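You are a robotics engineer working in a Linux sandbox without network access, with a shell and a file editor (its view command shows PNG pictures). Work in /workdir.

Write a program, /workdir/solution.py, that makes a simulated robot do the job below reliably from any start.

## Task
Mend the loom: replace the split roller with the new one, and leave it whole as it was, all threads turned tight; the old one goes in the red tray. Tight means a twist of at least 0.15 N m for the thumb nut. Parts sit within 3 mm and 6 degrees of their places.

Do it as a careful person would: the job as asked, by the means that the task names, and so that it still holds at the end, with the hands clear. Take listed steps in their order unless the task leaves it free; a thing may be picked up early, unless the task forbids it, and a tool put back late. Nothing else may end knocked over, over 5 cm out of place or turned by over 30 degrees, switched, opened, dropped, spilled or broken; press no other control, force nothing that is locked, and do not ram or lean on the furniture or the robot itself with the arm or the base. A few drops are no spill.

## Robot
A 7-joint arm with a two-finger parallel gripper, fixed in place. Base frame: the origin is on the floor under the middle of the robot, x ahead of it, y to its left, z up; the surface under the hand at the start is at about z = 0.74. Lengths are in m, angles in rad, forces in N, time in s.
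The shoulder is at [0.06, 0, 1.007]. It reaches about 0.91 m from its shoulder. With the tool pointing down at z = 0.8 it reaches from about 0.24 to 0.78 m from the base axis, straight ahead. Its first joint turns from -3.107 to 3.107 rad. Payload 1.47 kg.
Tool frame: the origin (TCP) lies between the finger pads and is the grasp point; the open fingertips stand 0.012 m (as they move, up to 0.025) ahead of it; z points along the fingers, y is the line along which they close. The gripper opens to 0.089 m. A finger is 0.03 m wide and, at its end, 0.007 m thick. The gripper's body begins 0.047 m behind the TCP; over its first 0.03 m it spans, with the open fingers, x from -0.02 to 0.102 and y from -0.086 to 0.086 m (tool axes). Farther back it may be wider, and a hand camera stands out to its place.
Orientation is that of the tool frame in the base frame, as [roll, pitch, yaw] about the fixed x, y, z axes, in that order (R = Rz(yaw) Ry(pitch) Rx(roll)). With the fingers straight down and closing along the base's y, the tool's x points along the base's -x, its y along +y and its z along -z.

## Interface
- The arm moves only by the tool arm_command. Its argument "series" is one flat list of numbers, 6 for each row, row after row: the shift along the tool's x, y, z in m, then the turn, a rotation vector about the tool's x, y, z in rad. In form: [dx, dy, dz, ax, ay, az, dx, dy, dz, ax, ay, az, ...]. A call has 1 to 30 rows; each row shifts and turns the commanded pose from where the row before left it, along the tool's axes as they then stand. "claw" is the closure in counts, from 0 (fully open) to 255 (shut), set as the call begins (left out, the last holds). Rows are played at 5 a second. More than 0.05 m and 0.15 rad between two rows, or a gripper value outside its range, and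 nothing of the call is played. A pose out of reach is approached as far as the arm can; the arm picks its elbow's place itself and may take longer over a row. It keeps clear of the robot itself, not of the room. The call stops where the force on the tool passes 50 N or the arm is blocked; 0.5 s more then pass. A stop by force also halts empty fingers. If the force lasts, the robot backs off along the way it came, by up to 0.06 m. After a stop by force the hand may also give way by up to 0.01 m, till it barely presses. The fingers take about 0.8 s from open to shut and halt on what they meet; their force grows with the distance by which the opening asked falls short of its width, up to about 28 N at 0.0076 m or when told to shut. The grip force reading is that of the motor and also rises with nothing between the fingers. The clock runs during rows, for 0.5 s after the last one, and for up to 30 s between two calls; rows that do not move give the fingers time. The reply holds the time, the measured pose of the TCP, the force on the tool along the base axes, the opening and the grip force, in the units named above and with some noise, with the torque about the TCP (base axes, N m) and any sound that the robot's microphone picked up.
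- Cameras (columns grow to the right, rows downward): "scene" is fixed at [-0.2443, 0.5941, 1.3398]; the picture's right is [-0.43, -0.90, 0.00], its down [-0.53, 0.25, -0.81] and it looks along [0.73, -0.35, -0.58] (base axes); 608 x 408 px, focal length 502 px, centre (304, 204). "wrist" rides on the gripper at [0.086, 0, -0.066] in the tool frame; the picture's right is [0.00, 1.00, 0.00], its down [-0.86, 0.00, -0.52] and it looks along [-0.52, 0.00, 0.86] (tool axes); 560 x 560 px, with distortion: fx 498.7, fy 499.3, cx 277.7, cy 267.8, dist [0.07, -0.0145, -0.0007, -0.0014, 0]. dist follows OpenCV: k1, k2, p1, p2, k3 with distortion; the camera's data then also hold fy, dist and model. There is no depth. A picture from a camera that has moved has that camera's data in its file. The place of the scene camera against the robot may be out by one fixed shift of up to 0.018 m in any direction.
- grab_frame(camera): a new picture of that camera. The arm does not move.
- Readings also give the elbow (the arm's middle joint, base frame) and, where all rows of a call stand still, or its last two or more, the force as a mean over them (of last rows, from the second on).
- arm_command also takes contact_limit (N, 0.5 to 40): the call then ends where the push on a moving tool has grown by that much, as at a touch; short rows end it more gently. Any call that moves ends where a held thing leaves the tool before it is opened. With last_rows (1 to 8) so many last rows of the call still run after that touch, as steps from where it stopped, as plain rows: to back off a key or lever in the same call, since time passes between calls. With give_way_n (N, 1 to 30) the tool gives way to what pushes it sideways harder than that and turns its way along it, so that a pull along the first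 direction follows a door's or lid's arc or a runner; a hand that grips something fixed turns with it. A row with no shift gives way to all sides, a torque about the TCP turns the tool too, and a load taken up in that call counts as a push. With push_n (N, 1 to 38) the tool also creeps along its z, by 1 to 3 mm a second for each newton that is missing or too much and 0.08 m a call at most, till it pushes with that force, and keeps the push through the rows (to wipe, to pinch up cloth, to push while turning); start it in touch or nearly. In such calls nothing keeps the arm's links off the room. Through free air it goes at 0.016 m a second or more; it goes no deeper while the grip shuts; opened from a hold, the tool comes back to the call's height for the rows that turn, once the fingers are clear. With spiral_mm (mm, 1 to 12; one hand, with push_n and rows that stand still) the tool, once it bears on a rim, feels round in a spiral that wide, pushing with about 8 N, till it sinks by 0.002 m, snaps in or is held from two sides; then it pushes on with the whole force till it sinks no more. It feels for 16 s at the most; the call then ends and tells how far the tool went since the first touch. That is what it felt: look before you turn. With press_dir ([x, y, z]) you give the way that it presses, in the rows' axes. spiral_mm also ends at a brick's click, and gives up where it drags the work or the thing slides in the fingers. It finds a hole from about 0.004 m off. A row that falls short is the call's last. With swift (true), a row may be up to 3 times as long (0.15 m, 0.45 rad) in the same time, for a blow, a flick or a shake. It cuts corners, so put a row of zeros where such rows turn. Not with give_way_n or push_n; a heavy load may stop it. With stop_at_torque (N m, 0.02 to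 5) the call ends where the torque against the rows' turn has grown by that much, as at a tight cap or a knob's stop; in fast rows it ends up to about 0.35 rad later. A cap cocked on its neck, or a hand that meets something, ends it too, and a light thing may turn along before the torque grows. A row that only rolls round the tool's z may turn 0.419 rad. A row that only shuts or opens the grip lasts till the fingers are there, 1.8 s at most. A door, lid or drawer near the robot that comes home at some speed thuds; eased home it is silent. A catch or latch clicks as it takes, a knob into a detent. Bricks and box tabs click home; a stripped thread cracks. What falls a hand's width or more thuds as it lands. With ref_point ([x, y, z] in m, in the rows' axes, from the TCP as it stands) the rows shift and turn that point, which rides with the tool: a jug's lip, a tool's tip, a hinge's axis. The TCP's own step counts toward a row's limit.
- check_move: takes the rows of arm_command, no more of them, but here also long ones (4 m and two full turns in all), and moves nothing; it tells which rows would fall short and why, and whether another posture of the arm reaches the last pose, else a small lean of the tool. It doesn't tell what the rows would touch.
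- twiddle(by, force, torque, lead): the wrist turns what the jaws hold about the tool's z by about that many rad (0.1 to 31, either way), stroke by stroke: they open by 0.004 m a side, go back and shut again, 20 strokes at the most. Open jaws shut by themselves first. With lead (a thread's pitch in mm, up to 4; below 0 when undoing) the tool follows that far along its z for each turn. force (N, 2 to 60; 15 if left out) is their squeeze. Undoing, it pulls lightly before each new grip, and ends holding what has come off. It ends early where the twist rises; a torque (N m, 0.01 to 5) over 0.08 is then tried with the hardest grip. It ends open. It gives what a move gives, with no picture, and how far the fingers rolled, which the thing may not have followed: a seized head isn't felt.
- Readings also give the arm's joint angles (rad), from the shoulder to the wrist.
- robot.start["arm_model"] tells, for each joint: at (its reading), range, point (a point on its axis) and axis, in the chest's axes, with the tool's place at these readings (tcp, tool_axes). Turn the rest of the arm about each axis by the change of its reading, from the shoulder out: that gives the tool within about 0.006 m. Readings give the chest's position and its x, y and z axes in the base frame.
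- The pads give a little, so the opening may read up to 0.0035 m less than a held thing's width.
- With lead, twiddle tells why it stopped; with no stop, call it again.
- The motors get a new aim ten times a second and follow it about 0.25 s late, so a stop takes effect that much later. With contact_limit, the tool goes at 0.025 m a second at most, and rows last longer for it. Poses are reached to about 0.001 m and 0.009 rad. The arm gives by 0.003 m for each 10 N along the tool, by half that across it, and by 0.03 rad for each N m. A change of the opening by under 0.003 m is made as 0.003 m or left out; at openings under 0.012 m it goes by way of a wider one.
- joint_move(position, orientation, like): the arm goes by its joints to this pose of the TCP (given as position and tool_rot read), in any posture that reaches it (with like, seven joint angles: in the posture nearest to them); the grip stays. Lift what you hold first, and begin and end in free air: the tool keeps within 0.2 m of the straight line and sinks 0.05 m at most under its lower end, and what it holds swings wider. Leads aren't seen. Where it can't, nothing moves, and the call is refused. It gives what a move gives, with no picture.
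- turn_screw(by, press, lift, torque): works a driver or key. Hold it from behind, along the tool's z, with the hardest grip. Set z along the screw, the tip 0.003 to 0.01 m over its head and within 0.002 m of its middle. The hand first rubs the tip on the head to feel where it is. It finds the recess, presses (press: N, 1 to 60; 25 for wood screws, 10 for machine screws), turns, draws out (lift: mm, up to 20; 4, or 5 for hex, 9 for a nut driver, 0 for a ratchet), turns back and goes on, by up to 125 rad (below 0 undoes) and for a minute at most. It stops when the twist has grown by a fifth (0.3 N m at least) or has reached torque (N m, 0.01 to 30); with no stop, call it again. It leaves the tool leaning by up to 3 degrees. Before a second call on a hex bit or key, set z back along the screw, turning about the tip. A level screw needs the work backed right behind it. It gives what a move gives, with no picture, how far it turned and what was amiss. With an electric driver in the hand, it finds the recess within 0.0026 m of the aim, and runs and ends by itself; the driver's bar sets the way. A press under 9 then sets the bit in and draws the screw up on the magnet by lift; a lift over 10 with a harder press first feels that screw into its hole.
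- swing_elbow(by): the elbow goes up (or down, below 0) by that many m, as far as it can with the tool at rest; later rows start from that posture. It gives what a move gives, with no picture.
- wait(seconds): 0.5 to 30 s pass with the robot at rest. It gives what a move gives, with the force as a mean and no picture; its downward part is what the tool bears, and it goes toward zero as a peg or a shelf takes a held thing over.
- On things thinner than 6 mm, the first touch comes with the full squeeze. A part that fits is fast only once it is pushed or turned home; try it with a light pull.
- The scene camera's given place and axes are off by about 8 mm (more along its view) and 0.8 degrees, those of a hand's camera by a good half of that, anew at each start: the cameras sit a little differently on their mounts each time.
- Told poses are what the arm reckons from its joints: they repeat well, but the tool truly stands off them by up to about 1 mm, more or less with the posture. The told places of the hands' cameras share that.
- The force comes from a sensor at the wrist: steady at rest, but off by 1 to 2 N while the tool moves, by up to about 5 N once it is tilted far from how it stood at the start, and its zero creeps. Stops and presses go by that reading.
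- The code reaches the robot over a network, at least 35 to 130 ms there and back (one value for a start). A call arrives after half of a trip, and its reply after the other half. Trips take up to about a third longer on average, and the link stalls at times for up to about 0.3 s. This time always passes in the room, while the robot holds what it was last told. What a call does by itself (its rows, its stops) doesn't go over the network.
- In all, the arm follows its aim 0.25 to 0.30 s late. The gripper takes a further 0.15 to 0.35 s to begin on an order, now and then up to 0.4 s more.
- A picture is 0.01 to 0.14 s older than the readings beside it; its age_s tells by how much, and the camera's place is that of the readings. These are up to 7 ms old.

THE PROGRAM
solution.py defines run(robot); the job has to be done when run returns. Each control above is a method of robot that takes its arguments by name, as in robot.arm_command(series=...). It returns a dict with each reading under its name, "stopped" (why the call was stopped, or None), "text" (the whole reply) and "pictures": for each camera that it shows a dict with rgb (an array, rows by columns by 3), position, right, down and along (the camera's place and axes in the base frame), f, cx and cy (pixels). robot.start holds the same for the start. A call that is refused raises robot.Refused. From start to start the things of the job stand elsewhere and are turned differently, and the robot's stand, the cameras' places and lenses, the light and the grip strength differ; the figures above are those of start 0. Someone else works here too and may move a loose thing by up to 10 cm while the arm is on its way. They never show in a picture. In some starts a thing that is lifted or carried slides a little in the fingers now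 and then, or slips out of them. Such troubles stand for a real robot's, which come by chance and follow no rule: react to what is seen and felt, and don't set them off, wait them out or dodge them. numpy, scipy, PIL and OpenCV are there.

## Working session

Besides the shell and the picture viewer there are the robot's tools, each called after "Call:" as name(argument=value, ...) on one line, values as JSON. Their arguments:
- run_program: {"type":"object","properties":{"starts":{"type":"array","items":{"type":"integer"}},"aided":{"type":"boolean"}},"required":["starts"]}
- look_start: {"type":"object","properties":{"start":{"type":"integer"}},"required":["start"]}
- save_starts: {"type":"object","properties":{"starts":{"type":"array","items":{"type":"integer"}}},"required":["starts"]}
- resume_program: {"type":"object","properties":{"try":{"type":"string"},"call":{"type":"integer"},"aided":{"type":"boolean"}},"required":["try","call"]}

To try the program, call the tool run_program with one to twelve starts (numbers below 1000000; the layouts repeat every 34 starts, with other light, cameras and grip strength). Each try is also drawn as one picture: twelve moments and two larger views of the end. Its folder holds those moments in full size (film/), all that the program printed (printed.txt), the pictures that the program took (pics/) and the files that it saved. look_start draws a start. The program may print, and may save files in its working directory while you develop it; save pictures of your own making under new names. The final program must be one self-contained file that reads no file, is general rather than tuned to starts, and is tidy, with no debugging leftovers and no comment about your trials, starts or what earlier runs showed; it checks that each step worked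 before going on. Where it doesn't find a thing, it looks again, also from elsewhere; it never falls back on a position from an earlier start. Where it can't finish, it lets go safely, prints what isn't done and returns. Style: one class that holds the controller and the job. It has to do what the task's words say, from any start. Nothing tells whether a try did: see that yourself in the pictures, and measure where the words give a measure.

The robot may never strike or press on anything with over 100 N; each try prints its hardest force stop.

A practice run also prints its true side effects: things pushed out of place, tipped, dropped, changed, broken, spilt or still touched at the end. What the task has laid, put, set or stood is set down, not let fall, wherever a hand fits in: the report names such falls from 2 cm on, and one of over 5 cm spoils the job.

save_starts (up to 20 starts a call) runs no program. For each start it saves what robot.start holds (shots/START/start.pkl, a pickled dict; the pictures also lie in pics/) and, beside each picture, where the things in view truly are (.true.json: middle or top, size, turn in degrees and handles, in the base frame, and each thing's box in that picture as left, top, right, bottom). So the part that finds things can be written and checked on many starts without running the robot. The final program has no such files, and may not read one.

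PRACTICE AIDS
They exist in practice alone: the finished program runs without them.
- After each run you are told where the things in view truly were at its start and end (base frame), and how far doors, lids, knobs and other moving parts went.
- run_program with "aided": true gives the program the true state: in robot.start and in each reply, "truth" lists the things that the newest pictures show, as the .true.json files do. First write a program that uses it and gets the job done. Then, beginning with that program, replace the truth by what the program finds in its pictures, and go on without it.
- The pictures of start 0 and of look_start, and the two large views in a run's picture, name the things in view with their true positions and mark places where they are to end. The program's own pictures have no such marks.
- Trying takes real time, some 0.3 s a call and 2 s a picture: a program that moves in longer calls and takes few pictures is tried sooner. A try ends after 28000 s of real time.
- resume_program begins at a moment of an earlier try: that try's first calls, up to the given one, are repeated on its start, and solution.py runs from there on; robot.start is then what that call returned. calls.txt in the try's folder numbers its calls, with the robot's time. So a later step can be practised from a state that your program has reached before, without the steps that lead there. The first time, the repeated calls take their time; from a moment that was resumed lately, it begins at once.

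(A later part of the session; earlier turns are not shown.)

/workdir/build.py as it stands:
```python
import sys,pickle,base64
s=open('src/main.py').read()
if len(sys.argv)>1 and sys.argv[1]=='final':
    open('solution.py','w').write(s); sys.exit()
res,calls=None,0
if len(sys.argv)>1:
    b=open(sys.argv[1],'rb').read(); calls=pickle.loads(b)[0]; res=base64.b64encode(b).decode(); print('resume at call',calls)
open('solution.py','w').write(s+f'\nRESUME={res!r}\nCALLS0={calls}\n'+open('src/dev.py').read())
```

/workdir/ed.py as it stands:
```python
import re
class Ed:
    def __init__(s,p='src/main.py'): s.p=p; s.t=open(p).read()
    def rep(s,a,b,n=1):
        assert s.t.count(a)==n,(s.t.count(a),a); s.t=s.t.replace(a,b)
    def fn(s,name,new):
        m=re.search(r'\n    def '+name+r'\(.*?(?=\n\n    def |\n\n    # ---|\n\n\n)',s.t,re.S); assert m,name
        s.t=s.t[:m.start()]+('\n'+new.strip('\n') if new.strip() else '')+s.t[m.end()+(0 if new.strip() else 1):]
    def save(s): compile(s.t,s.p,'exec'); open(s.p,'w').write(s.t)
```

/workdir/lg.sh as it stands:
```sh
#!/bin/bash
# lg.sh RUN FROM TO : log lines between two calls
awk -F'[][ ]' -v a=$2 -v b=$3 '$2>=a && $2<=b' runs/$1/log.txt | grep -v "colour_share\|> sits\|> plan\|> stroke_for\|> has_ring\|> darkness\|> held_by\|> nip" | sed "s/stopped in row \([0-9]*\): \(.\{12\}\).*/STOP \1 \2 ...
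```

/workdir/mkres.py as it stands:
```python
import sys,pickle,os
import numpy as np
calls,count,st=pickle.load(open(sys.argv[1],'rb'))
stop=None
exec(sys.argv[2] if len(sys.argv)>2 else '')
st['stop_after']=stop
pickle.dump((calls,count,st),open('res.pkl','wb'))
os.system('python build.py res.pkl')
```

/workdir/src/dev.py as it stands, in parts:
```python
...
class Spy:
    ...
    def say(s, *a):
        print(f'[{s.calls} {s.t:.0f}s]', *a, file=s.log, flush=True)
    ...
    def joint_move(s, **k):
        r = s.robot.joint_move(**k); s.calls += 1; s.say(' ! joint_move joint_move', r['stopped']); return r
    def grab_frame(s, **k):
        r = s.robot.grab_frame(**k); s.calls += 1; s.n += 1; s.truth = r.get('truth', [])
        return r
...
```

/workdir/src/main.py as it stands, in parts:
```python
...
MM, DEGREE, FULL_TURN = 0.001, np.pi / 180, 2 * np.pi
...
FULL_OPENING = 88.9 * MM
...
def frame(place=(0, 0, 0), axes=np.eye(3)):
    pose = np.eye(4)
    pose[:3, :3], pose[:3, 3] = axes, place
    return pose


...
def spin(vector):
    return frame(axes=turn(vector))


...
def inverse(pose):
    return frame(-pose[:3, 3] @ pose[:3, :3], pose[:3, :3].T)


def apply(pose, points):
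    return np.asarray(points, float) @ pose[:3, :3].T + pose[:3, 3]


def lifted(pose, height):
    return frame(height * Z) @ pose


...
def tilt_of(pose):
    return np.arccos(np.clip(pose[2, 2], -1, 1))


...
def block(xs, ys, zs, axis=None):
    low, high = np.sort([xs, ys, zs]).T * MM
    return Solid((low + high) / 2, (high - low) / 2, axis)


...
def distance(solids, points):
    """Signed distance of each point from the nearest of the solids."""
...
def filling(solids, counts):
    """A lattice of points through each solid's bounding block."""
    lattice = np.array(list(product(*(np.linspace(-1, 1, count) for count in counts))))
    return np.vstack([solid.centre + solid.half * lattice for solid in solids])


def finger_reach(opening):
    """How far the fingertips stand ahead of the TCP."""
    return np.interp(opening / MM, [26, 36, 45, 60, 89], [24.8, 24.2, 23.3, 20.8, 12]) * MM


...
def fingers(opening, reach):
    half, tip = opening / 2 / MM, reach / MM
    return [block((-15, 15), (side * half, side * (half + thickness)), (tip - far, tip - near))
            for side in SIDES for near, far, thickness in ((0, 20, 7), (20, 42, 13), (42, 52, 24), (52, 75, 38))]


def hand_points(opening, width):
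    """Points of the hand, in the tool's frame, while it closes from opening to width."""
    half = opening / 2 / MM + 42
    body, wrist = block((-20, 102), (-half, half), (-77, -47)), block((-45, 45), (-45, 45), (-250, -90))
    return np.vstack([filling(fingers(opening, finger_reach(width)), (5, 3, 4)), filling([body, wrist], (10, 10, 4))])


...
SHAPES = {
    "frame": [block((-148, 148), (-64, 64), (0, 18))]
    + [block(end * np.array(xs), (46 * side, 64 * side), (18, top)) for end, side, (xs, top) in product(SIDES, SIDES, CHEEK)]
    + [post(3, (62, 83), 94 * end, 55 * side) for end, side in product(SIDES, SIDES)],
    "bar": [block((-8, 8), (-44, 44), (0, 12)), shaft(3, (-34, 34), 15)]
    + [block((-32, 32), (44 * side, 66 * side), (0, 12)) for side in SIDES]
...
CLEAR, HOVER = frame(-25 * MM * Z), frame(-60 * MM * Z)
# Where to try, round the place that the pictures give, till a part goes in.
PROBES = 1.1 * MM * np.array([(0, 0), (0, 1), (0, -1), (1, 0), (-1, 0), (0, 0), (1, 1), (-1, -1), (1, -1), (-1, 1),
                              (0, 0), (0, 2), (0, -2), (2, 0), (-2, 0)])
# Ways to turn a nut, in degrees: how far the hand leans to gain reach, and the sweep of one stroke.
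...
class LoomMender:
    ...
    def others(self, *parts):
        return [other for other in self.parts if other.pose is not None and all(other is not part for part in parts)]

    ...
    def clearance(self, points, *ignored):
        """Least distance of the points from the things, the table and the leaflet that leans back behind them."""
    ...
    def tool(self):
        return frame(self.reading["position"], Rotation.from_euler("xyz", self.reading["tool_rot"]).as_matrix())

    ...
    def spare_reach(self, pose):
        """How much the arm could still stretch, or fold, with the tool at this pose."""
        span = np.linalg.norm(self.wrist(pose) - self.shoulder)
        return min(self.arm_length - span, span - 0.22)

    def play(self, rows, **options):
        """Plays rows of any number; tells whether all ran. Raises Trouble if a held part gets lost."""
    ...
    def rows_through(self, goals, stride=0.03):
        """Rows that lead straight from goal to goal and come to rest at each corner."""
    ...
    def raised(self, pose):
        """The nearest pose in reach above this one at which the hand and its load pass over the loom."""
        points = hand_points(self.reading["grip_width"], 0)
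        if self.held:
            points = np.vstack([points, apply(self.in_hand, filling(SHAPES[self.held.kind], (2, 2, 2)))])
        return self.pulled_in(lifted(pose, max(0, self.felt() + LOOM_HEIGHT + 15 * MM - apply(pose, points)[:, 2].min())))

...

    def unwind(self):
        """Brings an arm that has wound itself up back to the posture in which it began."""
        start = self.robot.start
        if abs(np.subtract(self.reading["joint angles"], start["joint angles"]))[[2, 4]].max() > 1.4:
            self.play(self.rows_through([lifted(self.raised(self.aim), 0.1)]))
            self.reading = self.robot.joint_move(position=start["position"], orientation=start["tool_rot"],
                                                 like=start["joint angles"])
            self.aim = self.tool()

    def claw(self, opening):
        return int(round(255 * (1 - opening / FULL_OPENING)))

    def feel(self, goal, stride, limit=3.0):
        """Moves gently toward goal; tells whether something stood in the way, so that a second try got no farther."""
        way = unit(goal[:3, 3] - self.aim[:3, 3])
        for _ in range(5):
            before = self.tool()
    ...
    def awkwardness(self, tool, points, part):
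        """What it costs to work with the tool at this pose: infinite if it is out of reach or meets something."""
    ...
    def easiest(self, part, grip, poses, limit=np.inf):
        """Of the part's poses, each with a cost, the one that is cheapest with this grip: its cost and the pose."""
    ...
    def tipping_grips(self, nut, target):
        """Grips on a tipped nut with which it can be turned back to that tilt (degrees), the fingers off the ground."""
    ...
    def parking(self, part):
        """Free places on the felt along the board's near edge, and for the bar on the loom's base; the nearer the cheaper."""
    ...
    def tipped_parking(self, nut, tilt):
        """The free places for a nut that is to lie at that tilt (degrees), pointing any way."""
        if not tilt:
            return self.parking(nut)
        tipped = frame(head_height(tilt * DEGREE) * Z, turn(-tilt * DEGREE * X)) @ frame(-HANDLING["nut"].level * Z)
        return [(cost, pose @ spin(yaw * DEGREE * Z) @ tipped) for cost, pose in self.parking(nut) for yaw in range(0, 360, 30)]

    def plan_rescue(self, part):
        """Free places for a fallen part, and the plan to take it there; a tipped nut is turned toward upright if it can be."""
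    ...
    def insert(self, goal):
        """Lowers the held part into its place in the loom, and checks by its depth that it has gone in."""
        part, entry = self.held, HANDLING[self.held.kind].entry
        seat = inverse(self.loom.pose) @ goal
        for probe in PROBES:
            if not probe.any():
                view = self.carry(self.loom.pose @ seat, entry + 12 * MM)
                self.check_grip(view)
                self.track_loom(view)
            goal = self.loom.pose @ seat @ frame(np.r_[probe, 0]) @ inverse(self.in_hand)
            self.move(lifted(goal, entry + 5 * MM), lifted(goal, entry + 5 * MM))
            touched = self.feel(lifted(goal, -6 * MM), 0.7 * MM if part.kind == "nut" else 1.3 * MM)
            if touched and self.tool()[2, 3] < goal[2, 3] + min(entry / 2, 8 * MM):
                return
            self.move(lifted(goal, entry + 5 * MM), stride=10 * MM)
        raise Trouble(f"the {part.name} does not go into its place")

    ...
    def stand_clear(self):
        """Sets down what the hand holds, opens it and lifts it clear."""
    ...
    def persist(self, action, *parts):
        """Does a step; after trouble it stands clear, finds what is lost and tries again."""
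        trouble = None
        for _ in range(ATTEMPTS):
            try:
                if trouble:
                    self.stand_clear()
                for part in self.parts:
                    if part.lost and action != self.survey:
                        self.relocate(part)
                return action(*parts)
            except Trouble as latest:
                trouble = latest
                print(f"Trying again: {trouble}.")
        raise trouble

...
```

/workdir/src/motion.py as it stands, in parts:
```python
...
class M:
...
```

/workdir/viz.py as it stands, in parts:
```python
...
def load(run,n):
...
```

```bash
cd /workdir && python - <<'E'
from ed import Ed
e=Ed()
e.fn('unwind','''
    def unwind(self):
        """Raises an elbow that has drifted aside; an arm that has wound itself up goes back to its first posture."""
        start = self.robot.start

        def drift():
            return abs(np.subtract(self.reading["joint angles"], start["joint angles"]))[[2, 4]].max()

        if drift() > 0.5:
            self.reading = self.robot.swing_elbow(by=0.2)
        if drift() > 1.4:
            self.play(self.rows_through([lifted(self.raised(self.aim), 0.1)]))
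            self.reading = self.robot.joint_move(position=start["position"], orientation=start["tool_rot"],
                                                 like=start["joint angles"])
            self.aim = self.tool()
''')
e.rep('''                if trouble:
                    self.stand_clear()
''','''                if trouble:
                    self.stand_clear()
                self.unwind()
''')
e.rep('''PROBES = 1.1 * MM * np.array([(0, 0), (0, 1), (0, -1), (1, 0), (-1, 0), (0, 0), (1, 1), (-1, -1), (1, -1), (-1, 1),
                              (0, 0), (0, 2), (0, -2), (2, 0), (-2, 0)])''',
'''PROBES = [1.1 * MM * np.array([x, y, 0]) for a, b in ((0, 1), (1, 1), (0, 2), (1, 2), (2, 1))
          for x, y in ((0, 0), (a, b), (-a, -b), (b, -a), (-b, a))]''')
e.rep("frame(np.r_[probe, 0])","frame(probe)")
e.save()
d=Ed('src/dev.py')
d.rep('''    def grab_frame(s''','''    def swing_elbow(s, **k):
        r = s.robot.swing_elbow(**k); s.calls += 1; s.say('   swing_elbow', r['stopped'], np.array(r['position']) * 1000, 'Q' + str(np.round(r['joint angles'], 1)), r['time_s'] - s.t, r['text'][:150].replace('\\n', ' | ')); return r
    def grab_frame(s''')
d.save()
E
python mkres.py runs/025_start13/state3.pkl "st['failed']=[]; stop=3"; grep -n "STEP" runs/025_start5/log.txt runs/025_start13/log.txt
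```

```text
resume at call 86
runs/025_start5/log.txt:1:[0 0s] STEP 1 survey
runs/025_start5/log.txt:41:[21 54s] STEP 2 take_off thumb nut
runs/025_start5/log.txt:136:[94 197s] STEP 3 take_off thumb nut
runs/025_start5/log.txt:230:[166 320s] STEP 4 take_off spring bar
runs/025_start5/log.txt:256:[180 343s] STEP 5 scrap split roller
runs/025_start5/log.txt:293:[199 377s] STEP 6 put_in new roller
runs/025_start5/log.txt:322:[213 409s] STEP 7 put_in spring bar
runs/025_start5/log.txt:351:[227 432s] STEP 8 fasten thumb nut
runs/025_start5/log.txt:462:[303 559s] STEP 9 fasten thumb nut
runs/025_start5/log.txt:577:[383 696s] STEP 10 fasten thumb nut
runs/025_start5/log.txt:604:[398 713s] STEP 11 fasten thumb nut
runs/025_start5/log.txt:629:[411 728s] STEP 12 inspect
runs/025_start13/log.txt:1:[0 0s] STEP 1 survey
runs/025_start13/log.txt:41:[21 54s] STEP 2 take_off thumb nut
runs/025_start13/log.txt:125:[86 182s] STEP 3 take_off thumb nut
```

```bash
cd /workdir && python mkres.py runs/025_start13/state3.pkl "
st['failed']=[]; stop=3; calls=152
e=st['end']
n=max((v for k,v in st['nuts'].items() if k[0]==e and v.seat is not None),key=lambda v:v.pose[0,3]); print(n.pose[:3,3]); n.seat=None; n.lost=True
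"; sed -n 150,154p runs/025_start13/calls.txt | cut -c1-150
```

```text
resume at call 152
[0.62610027 0.35227449 0.82572388]
150 288.4 s arm_command
151 290.9 s arm_command
152 291.7 s arm_command
153 295.1 s arm_command
154 295.1 s grab_frame
```

Call:
resume_program(try="025_start13", call=152, aided=true)

```text
start 13: the program crashed; ended at 292 s after 0 calls; force stops 0; side effects: none; picture: runs/026_start13/film.png
truly, at the start (base frame, m): roller middle [0.435, 0.463, 0.793], turned 45.0 degrees; spring bar middle [0.453, 0.445, 0.823], turned -45.0 degrees; roller middle [0.295, 0.488, 0.766], turned -63.0 degrees; spring bar middle [0.586, 0.312, 0.823], turned -45.0 degrees; thumb nut middle [0.414, 0.406, 0.834], turned -45.0 degrees; thumb nut middle [0.492, 0.484, 0.834], turned -45.0 degrees; thumb nut middle [0.547, 0.273, 0.834], turned -45.0 degrees; thumb nut middle [0.625, 0.351, 0.834], turned -45.0 degrees; split roller middle [0.604, 0.294, 0.793], turned 45.0 degrees; scrap tray top [0.714, 0.177, 0.756], turned -45.0 degrees
truly, at the end (base frame, m): roller middle [0.435, 0.464, 0.793], turned 45.0 degrees; spring bar middle [0.454, 0.445, 0.823], turned -45.0 degrees; roller middle [0.295, 0.488, 0.766], turned -63.0 degrees; spring bar middle [0.588, 0.313, 0.823], turned -45.0 degrees; thumb nut middle [0.415, 0.406, 0.834], turned -45.0 degrees; thumb nut middle [0.492, 0.484, 0.834], turned -45.0 degrees; thumb nut middle [0.496, 0.214, 0.76], turned 127.0 degrees; thumb nut middle [0.701, 0.253, 0.766], turned -68.0 degrees; split roller middle [0.606, 0.295, 0.793], turned 45.0 degrees; scrap tray top [0.715, 0.177, 0.756], turned -45.0 degrees; loom frame middle [0.521, 0.379, 0.793], turned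 -45.0 degrees; green project board middle [0.509, 0.34, 0.748], turned -45.0 degrees; red tray middle [0.715, 0.177, 0.763], turned -45.0 degrees; leaflet middle [0.729, 0.576, 0.873], turned -54.0 degrees
Traceback (most recent call last):
  File "solution.py", line 1465, in run
    d = Dev(Spy(robot))
  File "solution.py", line 266, in __init__
    self.mount = inverse(self.aim) @ self.told_camera(robot.start["pictures"]["wrist"])
                                                      ~~~~~~~~~~~~~~~~~~~~~~~^^^^^^^^^
KeyError: 'wrist'
```

```bash
cd /workdir && python mkres.py runs/025_start13/state3.pkl "
st['failed']=[]; stop=3; calls=154
e=st['end']
n=max((v for k,v in st['nuts'].items() if k[0]==e and v.seat is not None),key=lambda v:v.pose[0,3]); print(n.pose[:3,3]); n.seat=None; n.lost=True
"
```

```text
resume at call 154
[0.62610027 0.35227449 0.82572388]
```

Call:
resume_program(try="025_start13", call=154, aided=true)

```text
start 13: the program ran to its end; ended at 976 s after 185 calls; force stops 0; side effects: none; picture: runs/027_start13/film.png
truly, at the start (base frame, m): roller middle [0.435, 0.463, 0.793], turned 45.0 degrees; spring bar middle [0.453, 0.445, 0.823], turned -45.0 degrees; roller middle [0.295, 0.488, 0.766], turned -63.0 degrees; spring bar middle [0.586, 0.312, 0.823], turned -45.0 degrees; thumb nut middle [0.414, 0.406, 0.834], turned -45.0 degrees; thumb nut middle [0.492, 0.484, 0.834], turned -45.0 degrees; thumb nut middle [0.547, 0.273, 0.834], turned -45.0 degrees; thumb nut middle [0.625, 0.351, 0.834], turned -45.0 degrees; split roller middle [0.604, 0.294, 0.793], turned 45.0 degrees; scrap tray top [0.714, 0.177, 0.756], turned -45.0 degrees
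truly, at the end (base frame, m): roller middle [0.435, 0.464, 0.793], turned 45.0 degrees; spring bar middle [0.454, 0.445, 0.823], turned -45.0 degrees; roller middle [0.295, 0.488, 0.766], turned -63.0 degrees; spring bar middle [0.588, 0.313, 0.823], turned -45.0 degrees; thumb nut middle [0.415, 0.406, 0.834], turned -45.0 degrees; thumb nut middle [0.493, 0.484, 0.834], turned -45.0 degrees; thumb nut middle [0.496, 0.214, 0.76], turned 127.0 degrees; thumb nut middle [0.703, 0.251, 0.765], turned -61.0 degrees; split roller middle [0.606, 0.295, 0.793], turned 45.0 degrees; scrap tray top [0.719, 0.176, 0.756], turned -46.0 degrees; red tray middle [0.719, 0.176, 0.763], turned -46.0 degrees; loom frame middle [0.521, 0.379, 0.793], turned -45.0 degrees; green project board middle [0.509, 0.34, 0.748], turned -45.0 degrees; leaflet middle [0.729, 0.576, 0.873], turned -54.0 degrees
Trying again: the fingers met something on their way to the thumb nut.
Trying again: the fingers met something on their way to the thumb nut.
Trying again: the fingers met something on their way to the thumb nut.
Trying again: the fingers met something on their way to the thumb nut.
Trying again: the fingers met something on their way to the thumb nut.
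Trying again: the fingers met something on their way to the thumb nut.
Trying again: the fingers met something on their way to the thumb nut.
Trying again: the fingers met something on their way to the thumb nut.
Trying again: the fingers met something on their way to the thumb nut.
Trying again: the fingers met something on their way to the thumb nut.
Stopped: the fingers met something on their way to the thumb nut. Not done: take off the far thumb nut; take off the spring bar; lay the split roller in the tray; put in the new roller; put back the spring bar; screw on the far thumb nut; screw on the near thumb nut; tighten a thumb nut at the other end; tighten a thumb nut at the other end; check the result.
```

```bash
cd /workdir && ./lg.sh 027_start13 154 212 200 | grep -v "snap\|relocate\|sits"
```

```text
[154 0s] STEP 3 take_off thumb nut
[155 296s] . 3 {'claw': 0} [627.6 354.4 957.4] F [0.05, -0.1, 0.1] T 0.0 w 0.0889 q7 0.209 
[156 296s] fit [1] frame 7 0.62 moved [0.3 1. 0. 0. 0. 5.2] err [0.7 1.3 0.2]
[156 296s] fit [1] nut 1 0.17 moved [ 1. -2.2 0.9 6.1 -0. 0. ] err [-74.7 98.1 74.6]
[156 296s] > find thumb nut
[157 298s] . 5 {'claw': 0} [ 591.6 331.7 1010.1] F [-0.08, -0.02, 0.57] T 0.01 w 0.0889 q7 0.182 
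[158 298s] recognise [2] thumb nut ('at', array([711.7, 248. , 757.4]), 'tilt', 52.0, 'err', array([ 5.3, -1.8, -3.7])) cpu 6.5
[158 298s] > examine thumb nut
[159 309s] . 19 {'claw': 0} [717.4 201.3 928.3] F [-0.01, -0.22, 0.14] T 0.01 w 0.0889 q7 1.571 
[161 315s] . 25 {'claw': 0} [678.6 299.5 929.3] F [0.02, -0.17, -0.04] T 0.01 w 0.0889 q7 -1.269 
[163 319s] . 17 {'claw': 0} [666.6 238.2 932.6] F [0.04, -0.05, 0.35] T 0.01 w 0.0889 q7 0.312 
[164 319s] recognise [3, 4, 5] thumb nut ('at', array([696.2, 257.3, 770.3]), 'tilt', 121.6, 'err', array([1. , 0.8, 0.1])) cpu 33.3
[164 319s] = examine True
[164 319s] > lay_aside thumb nut
[164 319s] plan 1.57 [ -0. -13.8 -1. 2122. -0. 0. ] 0.041 spin 0.0 cpu 7.0
[164 319s] > take thumb nut
[165 353s] . 16 {'claw': 137} [701.4 254.3 842.1] F [0.28, -0.06, -0.14] T 0.0 w 0.041 q7 1.042 
[166 353s] fit [6] nut 1 0.6 moved [-0. -0.5 0.7 0. 69.5 42.7] err [ 1.4 -0.2 0.1]
[167 354s] . 2 [702.1 254. 807.3] F [0.4, 0.1, 0.1] T 0.01 w 0.041 q7 1.121 
[168 356s] . 9 {'cl': 3.0} [701.9 253.7 798.6] F [-0.3, -0.5, 0.8] T -0.01 w 0.041 q7 1.122 ['STOP 6 the force on
[169 357s] . 6 {'cl': 3.0} [701.9 253.8 798.6] F [-0.3, -0.3, 0.8] T -0.01 w 0.041 q7 1.121 ['STOP 3 the force on
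[169 357s] ! take the fingers met something on their way to the thumb nut
[169 357s] ! lay_aside the fingers met something on their way to the thumb nut
[169 357s] > stand_clear
[169 357s] > let_go
[170 358s] . 1 {'claw': 137} [702. 253.7 798.6] F [-0.1, -0.05, 0.43] T 0.0 w 0.041 q7 1.121 
[171 359s] . 6 [702.3 253.4 858.2] F [0.08, -0.29, -0.23] T 0.0 w 0.041 q7 1.107 
[172 361s] . 1 [701.5 253.3 880.4] F [0.2, -0.1, 0.0] T 0.0 w 0.041 q7 1.101 
[173 365s] . 12 {'claw': 0} [629.4 355.3 957.2] F [0.16, -0.18, 0.06] T 0.0 w 0.0889 q7 0.197 
[174 365s] fit [7] frame 7 0.62 moved [0. 0. 0. 0. 0. 0.2] err [0.7 1.3 0.3]
[174 365s] fit [7] nut 1 0.15 moved [ 1. -2. 0.9 5.2 0. 0. ] err [-74.5 98.2 74.6]
[174 365s] > find thumb nut
[175 367s] . 7 {'claw': 0} [ 659.1 242.2 1010.5] F [0.1, -0.1, 0.2] T 0.01 w 0.0889 q7 0.188 
[176 367s] recognise [8] thumb nut ('at', array([693.7, 258.9, 782. ]), 'tilt', 90.0, 'err', array([-0.5, 1.8, 16. ])) cpu 5.9
[176 367s] > examine thumb nut
[177 377s] . 17 {'claw': 0} [711.4 198.8 946.7] F [0.2, -0.1, -0.2] T 0.01 w 0.0889 q7 1.56 
[179 383s] . 25 {'claw': 0} [676.6 299.7 946.9] F [0.01, -0.05, -0.19] T 0.01 w 0.0889 q7 -1.283 
[181 387s] . 17 {'claw': 0} [664.9 238.6 950.4] F [0.1, -0.04, 0.2] T 0.02 w 0.0889 q7 0.269 
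[182 387s] recognise [9, 10, 11] thumb nut ('at', array([696.2, 257.2, 770.6]), 'tilt', 124.0, 'err', array([0.9, 0.7, 0.1])) cpu 31.2
[182 387s] = examine True
[182 387s] > lay_aside thumb nut
[182 387s] plan 1.7 [ -0. -13.7 -1.9 -0. -2773.2 1476. ] 0.041 spin 0.0 cpu 5.0
[182 387s] > take thumb nut
[183 422s] . 25 {'claw': 137} [701. 253.5 843.8] F [0.2, -0.19, -0.37] T 0.0 w 0.0407 q7 -1.957 
[184 422s] fit [12] nut 1 0.6 moved [ 0.3 0.5 -0.7 0. 16.7 11.2] err [-0.1 0.8 0.1]
[185 424s] . 2 [700.4 253.7 808.3] F [0.1, 0.0, 0.5] T 0.0 w 0.0407 q7 -1.915 
[186 425s] . 9 {'cl': 3.0} [700.3 254.1 798.7] F [-0.2, 0.0, 0.5] T 0.0 w 0.041 q7 -1.913 ['STOP 5 the force on
[187 426s] . 6 {'cl': 3.0} [701.2 254.6 798.6] F [-0.4, -0.1, 0.5] T 0.0 w 0.041 q7 -1.916 ['STOP 2 the force on
[187 426s] ! take the fingers met something on their way to the thumb nut
[187 426s] ! lay_aside the fingers met something on their way to the thumb nut
[187 426s] > stand_clear
[187 426s] > let_go
[188 427s] . 1 {'claw': 137} [701.2 254.6 798.7] F [-0.23, 0.05, 0.2] T 0.0 w 0.0407 q7 -1.916 
[189 429s] . 6 [700.9 254.1 858.3] F [0.0, -0.19, -0.03] T 0.0 w 0.0407 q7 -1.943 
[190 430s] . 1 [700.2 254.8 881.7] F [0.2, 0.1, -0.1] T 0.0 w 0.0407 q7 -1.955 
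[191 434s] . 18 {'claw': 0} [628.2 354.9 956.8] F [0.05, 0.07, 0.01] T 0.0 w 0.0889 q7 0.209 
[192 434s] fit [13] frame 7 0.62 moved [-0.1 -0.3 0. 0. 0. 0.1] err [0.4 1.2 0.3]
[192 434s] fit [13] nut 1 0.15 moved [ 0.9 -2. 0.8 6.2 0. 0. ] err [-74.8 98.1 74.6]
[192 434s] > find thumb nut
[193 436s] . 7 {'claw': 0} [ 657.1 242.4 1010.2] F [0.21, -0.4, 0.28] T 0.01 w 0.0889 q7 0.173 
[194 436s] recognise [14] thumb nut ('at', array([703.4, 252.9, 751.8]), 'tilt', 0.0, 'err', array([ 2.4, -0.1, -6.2])) cpu 6.3
[194 436s] > examine thumb nut
[195 447s] . 17 {'claw': 0} [716.6 200.9 927.3] F [0.36, -0.32, -0.15] T 0.01 w 0.0889 q7 1.56 
[197 453s] . 25 {'claw': 0} [676.7 299.2 927.5] F [-0.08, -0.13, -0.09] T 0.0 w 0.0889 q7 -1.274 
[199 457s] . 17 {'claw': 0} [665.4 238.5 931.9] F [0.23, -0.11, 0.18] T 0.02 w 0.0889 q7 0.3 
[200 457s] recognise [15, 16, 17] thumb nut ('at', array([696.2, 257.1, 770.8]), 'tilt', 125.6, 'err', array([0.8, 0.8, 0.1])) cpu 32.2
[200 457s] = examine True
[200 457s] > lay_aside thumb nut
[200 457s] plan 3.1 [ -0. -17.2 8.4 2262.2 0. -0. ] 0.041 spin 0.0 cpu 6.5
[200 457s] > take thumb nut
[201 490s] . 16 {'claw': 137} [707. 250.8 839.8] F [0.33, 0.14, -0.2] T 0.0 w 0.0414 q7 1.033 
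[202 490s] fit [18] nut 1 0.55 moved [-0.1 -0.1 0.1 0. 49.2 35.2] err [0.8 0.6 0.1]
[203 492s] . 2 [708.8 248.8 804.4] F [0.2, -0.2, 0.1] T 0.0 w 0.0414 q7 1.096 
[204 493s] . 9 {'cl': 3.0} [709.3 248.5 798.6] F [0.0, -0.7, 0.9] T 0.0 w 0.0414 q7 1.11 ['STOP 5 the force on
[205 494s] . 7 {'cl': 3.0} [709.2 248.6 798.6] F [-0.2, -0.4, 0.7] T 0.0 w 0.0414 q7 1.11 ['STOP 3 the force on
[205 494s] ! take the fingers met something on their way to the thumb nut
[205 494s] ! lay_aside the fingers met something on their way to the thumb nut
[205 494s] > stand_clear
[205 494s] > let_go
[206 495s] . 1 {'claw': 137} [709.3 248.7 798.7] F [-0.08, -0.28, 0.56] T 0.0 w 0.0414 q7 1.11 
[207 497s] . 6 [705.7 251. 858.2] F [-0.06, -0.43, 0.11] T 0.0 w 0.0414 q7 1.096 
[208 498s] . 1 [705.3 250.7 881.9] F [-0.1, -0.1, 0.1] T 0.0 w 0.0414 q7 1.089 
[209 502s] . 12 {'claw': 0} [627.7 355. 956.7] F [-0.03, -0.2, 0.15] T 0.01 w 0.0885 q7 0.188 
[210 502s] fit [19] frame 7 0.62 moved [ 0.1 0.2 0. 0. 0. -0.1] err [0.6 1.2 0.3]
[210 502s] fit [19] nut 1 0.16 moved [ 0.9 -2. 0.7 5.8 -0. 0. ] err [-74.6 98.2 74.5]
[210 502s] > find thumb nut
[211 504s] . 7 {'claw': 0} [ 658.7 242.5 1010.9] F [0.14, -0.22, 0.35] T 0.01 w 0.0889 q7 0.175 
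[212 504s] recognise [20] thumb nut ('at', array([696.6, 256.9, 771.3]), 'tilt', 131.8, 'err', array([ 0.7, 0.9, -0.1])) cpu 6.2
[212 504s] > examine thumb nut
```

```bash
cd /workdir && python - <<'E'
from ed import Ed
e=Ed()
e.rep('''    half, tip = opening / 2 / MM, reach / MM
    return [block((-15, 15), (side * half, side * (half + thickness)), (tip - far, tip - near))
            for side in SIDES for near, far, thickness in ((0, 20, 7), (20, 42, 13), (42, 52, 24), (52, 75, 38))]''',
'''    """The blocks that make up the fingers, in the tool's frame, the two tips first."""
    half, tip = opening / 2 / MM, reach / MM
    return [block((-15, 15), (side * half, side * (half + thickness)), (tip - far, tip - near))
            for near, far, thickness in ((0, 20, 7), (20, 42, 13), (42, 52, 24), (52, 75, 38)) for side in SIDES]''')
e.rep('''    return np.vstack([filling(fingers(opening, finger_reach(width)), (5, 3, 4)), filling([body, wrist], (10, 10, 4))])''',
'''    blocks = fingers(opening, finger_reach(width))
    return np.vstack([filling(blocks[:2], (16, 5, 3)), filling(blocks[2:], (5, 3, 4)), filling([body, wrist], (10, 10, 4))])''')
e.save()
E
cat > t9.py <<'E'
import sys,time
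from viz import *
run,n=sys.argv[1],int(sys.argv[2])
m,v=load(run,n)
st=pickle.load(open(sorted(__import__('glob').glob(f'runs/{run}/state*.pkl'))[-1],'rb'))[2]
for k in ('shoulder','arm_length','hand_length','hand_offset'): setattr(m,k,st[k])
m.failed=[]; m.held=None
part=min((p for p in m.parts if p.kind=='nut' and p.seat is None),key=lambda p:p.pose[2,2])
print('tray',m.tray.pose[:3,3]*1000,[t['centre'] for t in v.truth if t['name']=='red tray'])
t=time.process_time(); places,ch=m.plan_rescue(part); print(time.process_time()-t)
if ch:
    g,p=ch; tool=p@g.pose
    print('tilt',np.degrees(M.tilt_of(part.pose)),'->',np.degrees(M.tilt_of(places[0][1])),g.cost,g.opening,'tool',tool[:3,3]*1000,tool[:3,2],'head in tool',M.apply(M.inverse(tool)@p,.011*M.Z)*1000,'room',m.clearance(M.apply(tool,M.hand_points(g.opening,.025)),part)*1000)
E
python t9.py 027_start13 6
```

```text
tray [715.24 178.05 751.61] [[0.715, 0.177, 0.763]]
3.050559626
```

```bash
cd /workdir && cat >> t9.py <<'E'
print('head in tray',M.apply(M.inverse(m.tray.pose)@part.pose,.011*M.Z)*1000, np.degrees(M.tilt_of(part.pose)), (M.inverse(m.tray.pose)@part.pose)[:3,2])
for target in (52,106,np.degrees(M.tilt_of(part.pose))):
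    G=m.tipping_grips(part,target); R=[]
    for g in G:
        tool=part.pose@g.pose; pts=M.hand_points(g.opening,.025)
        R.append((round(m.clearance(M.apply(tool,pts),part)*1000,1),round(m.awkwardness(tool,pts,part),1),round(g.cost,1),M.apply(M.inverse(g.pose),.011*M.Z)*1000,tool[:3,2],round(m.spare_reach(tool)*1000)))
    R.sort(key=lambda r:-r[0]); print(target,len(G)); [print('  ',*r) for r in R[:6]]
E
python t9.py 027_start13 6
```

```text
tray [715.24 178.05 751.61] [[0.715, 0.177, 0.763]]
3.135759292
head in tray [ 60.36 -44.84  12.94] 121.58402213062253 [-0.83 -0.2  -0.52]
52 66
   -0.6 inf 6.5 [-9.    0.   17.92] [-0.74  0.45 -0.5 ] -144
   -1.1 inf 6.8 [-9.    0.   16.32] [-0.77  0.47 -0.44] -153
   -1.2 inf 6.3 [-6.    0.   17.47] [-0.77  0.47 -0.44] -155
   -1.3 inf 5.3 [-6.    0.   22.86] [-0.59  0.36 -0.72] -101
   -1.3 inf 6.5 [-9.   0.  19.5] [-0.71  0.43 -0.56] -134
   -1.4 inf 4.5 [-3.   -0.   21.47] [-0.35  0.21 -0.91] -43
106 422
   -0.8 inf 3.3 [ 9.    0.   14.95] [-0.18  0.11 -0.98] 3
   -0.8 inf 3.3 [-9.   -0.   14.95] [-0.18  0.11 -0.98] 3
   -0.9 inf 3.8 [ 9.    0.   14.96] [-0.29  0.18 -0.94] -21
   -0.9 inf 3.9 [ 9.    0.   19.72] [-0.  0. -1.] 38
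   -0.9 inf 3.9 [-9.   -0.   19.72] [-0.  0. -1.] 38
   -0.9 inf 3.8 [-9.   -0.   14.96] [-0.29  0.18 -0.94] -21
121.58402213062253 648
   -0.9 inf 2.5 [ 9.   0.  13.5] [-0.  0. -1.] 38
   -0.9 inf 2.5 [-9.  -0.  13.5] [-0.  0. -1.] 38
   -1.0 inf 3.4 [ 9.    0.   14.65] [-0.21  0.13 -0.97] -3
   -1.0 inf 3.4 [-9.   -0.   14.65] [-0.21  0.13 -0.97] -3
   -1.2 inf 5.3 [ 6.   -0.   23.17] [ 0.47 -0.01 -0.88] 144
   -1.3 inf 3.5 [ 9.    0.   19.14] [-0.01 -0.24 -0.97] 0
```

```bash
cd /workdir && python - <<'E'
from ed import Ed
e=Ed()
e.rep("product(range(0, 360, 30), (0, 14, -14, 28))","product(range(0, 360, 15), (0, 14, -14, 28))")
e.rep("np.arange(-9, 10, 3) * MM, (16, 8)","np.arange(-12, 13, 3) * MM, (16, 8)")
e.rep("abs(shift) / (6 * MM) + max","(shift / (7 * MM)) ** 2 + max")
e.save()
E
python t9.py 027_start13 6 | head -4; python t9.py 027_start13 12 | head -4;  python t9.py 025_start14 25 | head -3; python t9.py 025_start14 32 | head -3; python t9.py 025_start16 41 | head -3;  python t9.py 023_start22 26 | head -3
```

```text
tray [715.24 178.05 751.61] [[0.715, 0.177, 0.763]]
8.651159082
tilt 121.58402213062253 -> 106.0 3.738775510204081 0.041 tool [695.06 258.   784.12] [-0.06  0.04 -1.  ] head in tool [12.    0.   18.79] room 0.8394236978416653
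head in tray [ 60.36 -44.84  12.94] 121.58402213062253 [-0.83 -0.2  -0.52]
tray [715.24 178.05 751.61] [[0.715, 0.177, 0.763]]
7.526933301
tilt 123.95234190136843 -> 106.0 4.16698149194659 0.041 tool [694.95 257.93 784.92] [-0.06  0.04 -1.  ] head in tool [12.   -0.   19.68] room 0.7261599159257143
head in tray [ 60.46 -44.76  12.84] 123.95234190136843 [-0.81 -0.2  -0.56]
tray [607.65 211.79 751.82] [[0.608, 0.212, 0.763]]
32.613964835000004
tilt 52.0 -> 51.999999999999986 0.9333333333333333 0.041 tool [415.9  280.24 780.93] [ 0.19  0.15 -0.97] head in tool [-0.   -0.   17.26] room 1.4257089509006615
tray [607.65 211.79 751.82] [[0.608, 0.212, 0.763]]
20.290653298000002
tilt 89.99999999999999 -> 51.999999999999986 2.4857139775164874 0.041 tool [392.58 266.74 782.32] [ 0.47 -0.02 -0.88] head in tool [-0.    0.   20.66] room 1.5725542870914655
tray [573.37 177.17 752.06] [[0.573, 0.177, 0.763]]
7.00566827
tilt 51.999999999999986 -> 1.2074182697257333e-06 3.7638828188809166 0.041 tool [465.99 329.32 856.07] [ 0.37  0.37 -0.85] head in tool [ 3.    0.   23.14] room 9.772892795182274
Still running in the background as job /tmp/bash_jobs.1000/2748344d6ce6 (pid 5671).
```

```bash
kill -- -$(cat /tmp/bash_jobs.1000/2748344d6ce6/pid); cd /workdir && cat > t10.py <<'E'
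import sys,time
from viz import *
run,n=sys.argv[1],int(sys.argv[2])
m,v=load(run,n)
st=pickle.load(open(sorted(__import__('glob').glob(f'runs/{run}/state*.pkl'))[-1],'rb'))[2]
for k in ('shoulder','arm_length','hand_length','hand_offset'): setattr(m,k,st[k])
m.failed=[]; m.held=None
part=min((p for p in m.parts if p.kind=='nut' and p.seat is None),key=lambda p:p.pose[2,2])
print(np.degrees(M.tilt_of(part.pose)),part.pose[:3,3])
for target in eval(sys.argv[3]):
    G=m.tipping_grips(part,target); P=m.tipped_parking(part,target); print(target,len(G),len(P))
    for g in sorted(G,key=lambda g:g.cost)[:12]:
        t=time.process_time(); a=m.easiest(part,g,[(0,part.pose)]); t1=time.process_time()-t
        b=m.easiest(part,g,P); print('  ',round(g.cost,1),M.apply(M.inverse(g.pose),.011*M.Z)*1000,g.opening,round(a[0],1),round(b[0],1),round(t1,3),round(time.process_time()-t,2))
E
timeout 200 python t10.py 023_start22 26 "[106]"; timeout 200 python t10.py 025_start14 25 "[0]"
```

```text
179.99999852122068 [0.46 0.28 0.77]
106 0 324
52.0 [0.41 0.28 0.76]
0 160 22
   2.6 [-0.    0.   21.08] 0.041 inf 4.5 0.009 0.81
   2.6 [ 0.   -0.   21.08] 0.041 inf 4.8 0.001 0.9
   2.7 [-3.    0.   20.83] 0.041 inf 4.1 0.008 0.72
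   2.7 [ 3.   -0.   20.83] 0.041 inf 4.4 0.001 0.87
   2.9 [-0.    0.   22.02] 0.041 inf 4.5 0.008 0.76
   2.9 [ 0.   -0.   22.02] 0.041 inf 4.8 0.001 0.94
   3.0 [ 0.   -0.   21.27] 0.041 inf 3.7 0.001 0.82
   3.0 [-3.   -0.   20.08] 0.041 inf 4.8 0.001 0.98
   3.1 [-3.   0.  21.1] 0.041 inf 4.6 0.009 0.81
   3.1 [-3.    0.   21.97] 0.041 inf 2.5 0.009 0.52
   3.1 [ 3.   -0.   21.97] 0.041 inf 2.7 0.001 0.62
   3.1 [-3.   -0.   21.24] 0.041 inf 4.8 0.001 1.02
```

```bash
cd /workdir && python - <<'E'
from ed import Ed
e=Ed()
e.rep("if depth > 1.5 * MM and -28 <= last <= 66:","if depth > 0 and -28 <= last <= 66:")
e.fn('room','''
    def room(self, points, parts, enough=30 * MM):
        """Least distance of the points from the parts, or enough if they are farther off than that."""
        gap = enough
        for part in parts:
            local, solids = apply(inverse(part.pose), points), SHAPES[part.kind]
            near = local[np.all(abs(local) < EXTENTS[part.kind] + enough, axis=1)]
            if len(near):
                gap = min(gap, distance(solids, near).min())
        return gap
''')
e.rep('''# The tray is smoothly rounded''','''EXTENTS = {kind: np.max([abs(solid.centre) + solid.half for solid in solids], axis=0) for kind, solids in SHAPES.items()}
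# The tray is smoothly rounded''')
e.rep("def clearance(self, points, *ignored):","def clearance(self, points, enough, *ignored):")
e.rep("self.room(points, self.others(*ignored)))","self.room(points, self.others(*ignored), enough))")
e.rep("self.clearance(apply(pose, hand_points(FULL_OPENING, 0))) > 0.02","self.clearance(apply(pose, hand_points(FULL_OPENING, 0)), 0.03) > 0.02")
e.rep("apply(tool @ HOVER, points)]), part)","apply(tool @ HOVER, points)]), 5 * MM, part)")
e.rep("+ max(0, 5 - room / MM) +","+ 5 - room / MM +")
e.rep('''        return [(cost, pose @ spin(yaw * DEGREE * Z) @ tipped) for cost, pose in self.parking(nut) for yaw in range(0, 360, 30)]''',
'''        turns = [spin(yaw * DEGREE * Z) for yaw in range(0, 360 if tilt < 175 else 1, 30)]
        return [(cost, pose @ way @ tipped) for cost, pose in self.parking(nut)[::2] for way in turns]''')
e.save()
E
sed -i 's/hand_points(g.opening,.025)),part)/hand_points(g.opening,.025)),.03,part)/; /^print(.head in tray/,$d' t9.py
for a in "027_start13 6" "025_start14 25" "025_start14 32" "025_start16 41" "023_start22 26" "023_start25 38"; do timeout 200 python t9.py $a | tail -n +2; done
```

```text
3.192157595
tilt 121.58402213062253 -> 106.0 3.738775510204081 0.041 tool [695.06 258.   784.12] [-0.06  0.04 -1.  ] head in tool [12.    0.   18.79] room 0.8394236978416653
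12.346174321
tilt 52.0 -> 51.999999999999986 0.9333333333333333 0.041 tool [415.9  280.24 780.93] [ 0.19  0.15 -0.97] head in tool [-0.   -0.   17.26] room 1.4257089509006615
6.527368896
tilt 89.99999999999999 -> 51.999999999999986 2.4857139775164874 0.041 tool [392.58 266.74 782.32] [ 0.47 -0.02 -0.88] head in tool [-0.    0.   20.66] room 1.5725542870914655
4.9891794119999995
tilt 51.999999999999986 -> 1.2074182697257333e-06 3.7638828188809166 0.041 tool [465.99 329.32 856.07] [ 0.37  0.37 -0.85] head in tool [ 3.    0.   23.14] room 9.772892795182274
0.42761020799999994
tilt 179.99999852122068 -> 106.0 7.074991122874787 0.041 tool [470.72 273.29 780.36] [-0.12  0.07 -0.99] head in tool [-6.   -0.   24.62] room 1.6631055441738152
2.6545213579999998
tilt 90.0 -> 52.00000000000001 2.550842854567406 0.041 tool [453.48 162.54 782.66] [ 0.38  0.14 -0.91] head in tool [ 3.   0.  21.1] room 1.9216391430521007
```

```bash
cd /workdir && python build.py res.pkl
```

```text
resume at call 154
```

Call:
resume_program(try="025_start13", call=154, aided=true)

```text
start 13: the program ran to its end; ended at 453 s after 53 calls; force stops 0; side effects: none; picture: runs/028_start13/film.png
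truly, at the start (base frame, m): roller middle [0.435, 0.463, 0.793], turned 45.0 degrees; spring bar middle [0.453, 0.445, 0.823], turned -45.0 degrees; roller middle [0.295, 0.488, 0.766], turned -63.0 degrees; spring bar middle [0.586, 0.312, 0.823], turned -45.0 degrees; thumb nut middle [0.414, 0.406, 0.834], turned -45.0 degrees; thumb nut middle [0.492, 0.484, 0.834], turned -45.0 degrees; thumb nut middle [0.547, 0.273, 0.834], turned -45.0 degrees; thumb nut middle [0.625, 0.351, 0.834], turned -45.0 degrees; split roller middle [0.604, 0.294, 0.793], turned 45.0 degrees; scrap tray top [0.714, 0.177, 0.756], turned -45.0 degrees
truly, at the end (base frame, m): roller middle [0.435, 0.464, 0.793], turned 45.0 degrees; spring bar middle [0.454, 0.445, 0.823], turned -45.0 degrees; roller middle [0.295, 0.488, 0.766], turned -63.0 degrees; spring bar middle [0.588, 0.313, 0.823], turned -45.0 degrees; thumb nut middle [0.415, 0.406, 0.834], turned -45.0 degrees; thumb nut middle [0.492, 0.484, 0.834], turned -45.0 degrees; thumb nut middle [0.496, 0.214, 0.76], turned 127.0 degrees; thumb nut middle [0.556, 0.12, 0.76], turned -91.0 degrees; split roller middle [0.606, 0.295, 0.793], turned 45.0 degrees; scrap tray top [0.715, 0.177, 0.756], turned -45.0 degrees; red tray middle [0.715, 0.177, 0.763], turned -45.0 degrees; green project board middle [0.509, 0.34, 0.748], turned -45.0 degrees; loom frame middle [0.521, 0.379, 0.793], turned -45.0 degrees
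Trying again: the thumb nut slipped out of the fingers.
The loom is mended.
```

```bash
cd /workdir && ./lg.sh 028_start13 154 300 180 | grep "recognise \[.*,\|plan\|!\|swing\|255}\|END\|> set_down\|LAG"
```

```text
[158 298s] recognise [2] thumb nut ('at', array([711.6, 248.1, 757.4]), 'tilt', 52.0, 'err', array([ 5.2, -1.7, -3.7])) cpu 6.2
[164 319s] recognise [3, 4, 5] thumb nut ('at', array([696.3, 257.3, 770.2]), 'tilt', 120.9, 'err', array([1.1, 0.6, 0.1])) cpu 29.3
[164 319s] plan 1.65 [ -2.3 -7.1 -3.4 2096.1 276. -156.4] 0.041 spin 0.0 cpu 4.1
[169 358s] . 1 {'claw': 255} [698.9 258.6 778.5] F [-0.03, -0.21, 0.11] T 0.0 w 0.0262 q7 1.403 
[171 359s] > set_down
[172 364s] ! set_down the thumb nut slipped out of the fingers
[172 364s] ! lay_aside the thumb nut slipped out of the fingers
[179 374s] recognise [9] thumb nut ('at', array([580.6, 139.2, 751.7]), 'tilt', 0.0, 'err', array([ 0.6, 1.2, -0.3])) cpu 3.3
[185 391s] recognise [10, 11, 12] thumb nut ('at', array([580.8, 139.1, 767.4]), 'tilt', 180.0, 'err', array([ 0.8, 1.1, -0.6])) cpu 15.4
[185 391s] plan 7.07 [ 0. -9.4 -12.5 3002. 0. 0. ] 0.041 spin 0.0 cpu 0.2
[190 415s] . 1 {'claw': 255} [589.9 139.4 780.2] F [0.05, -0.26, 0.07] T 0.01 w 0.0258 q7 0.597 
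[192 416s] > set_down
[201 436s] recognise [16] thumb nut ('at', array([556.9, 121.1, 751.8]), 'tilt', 0.0, 'err', array([ 0.9, 1.1, -0.2])) cpu 2.5
[207 453s] recognise [17, 18, 19] thumb nut ('at', array([556.7, 121.1, 751.7]), 'tilt', 0.0, 'err', array([ 0.7, 1.1, -0.3])) cpu 21.2
[207 453s] END
```

```bash
cd /workdir && python build.py
```

```text
(no output)
```

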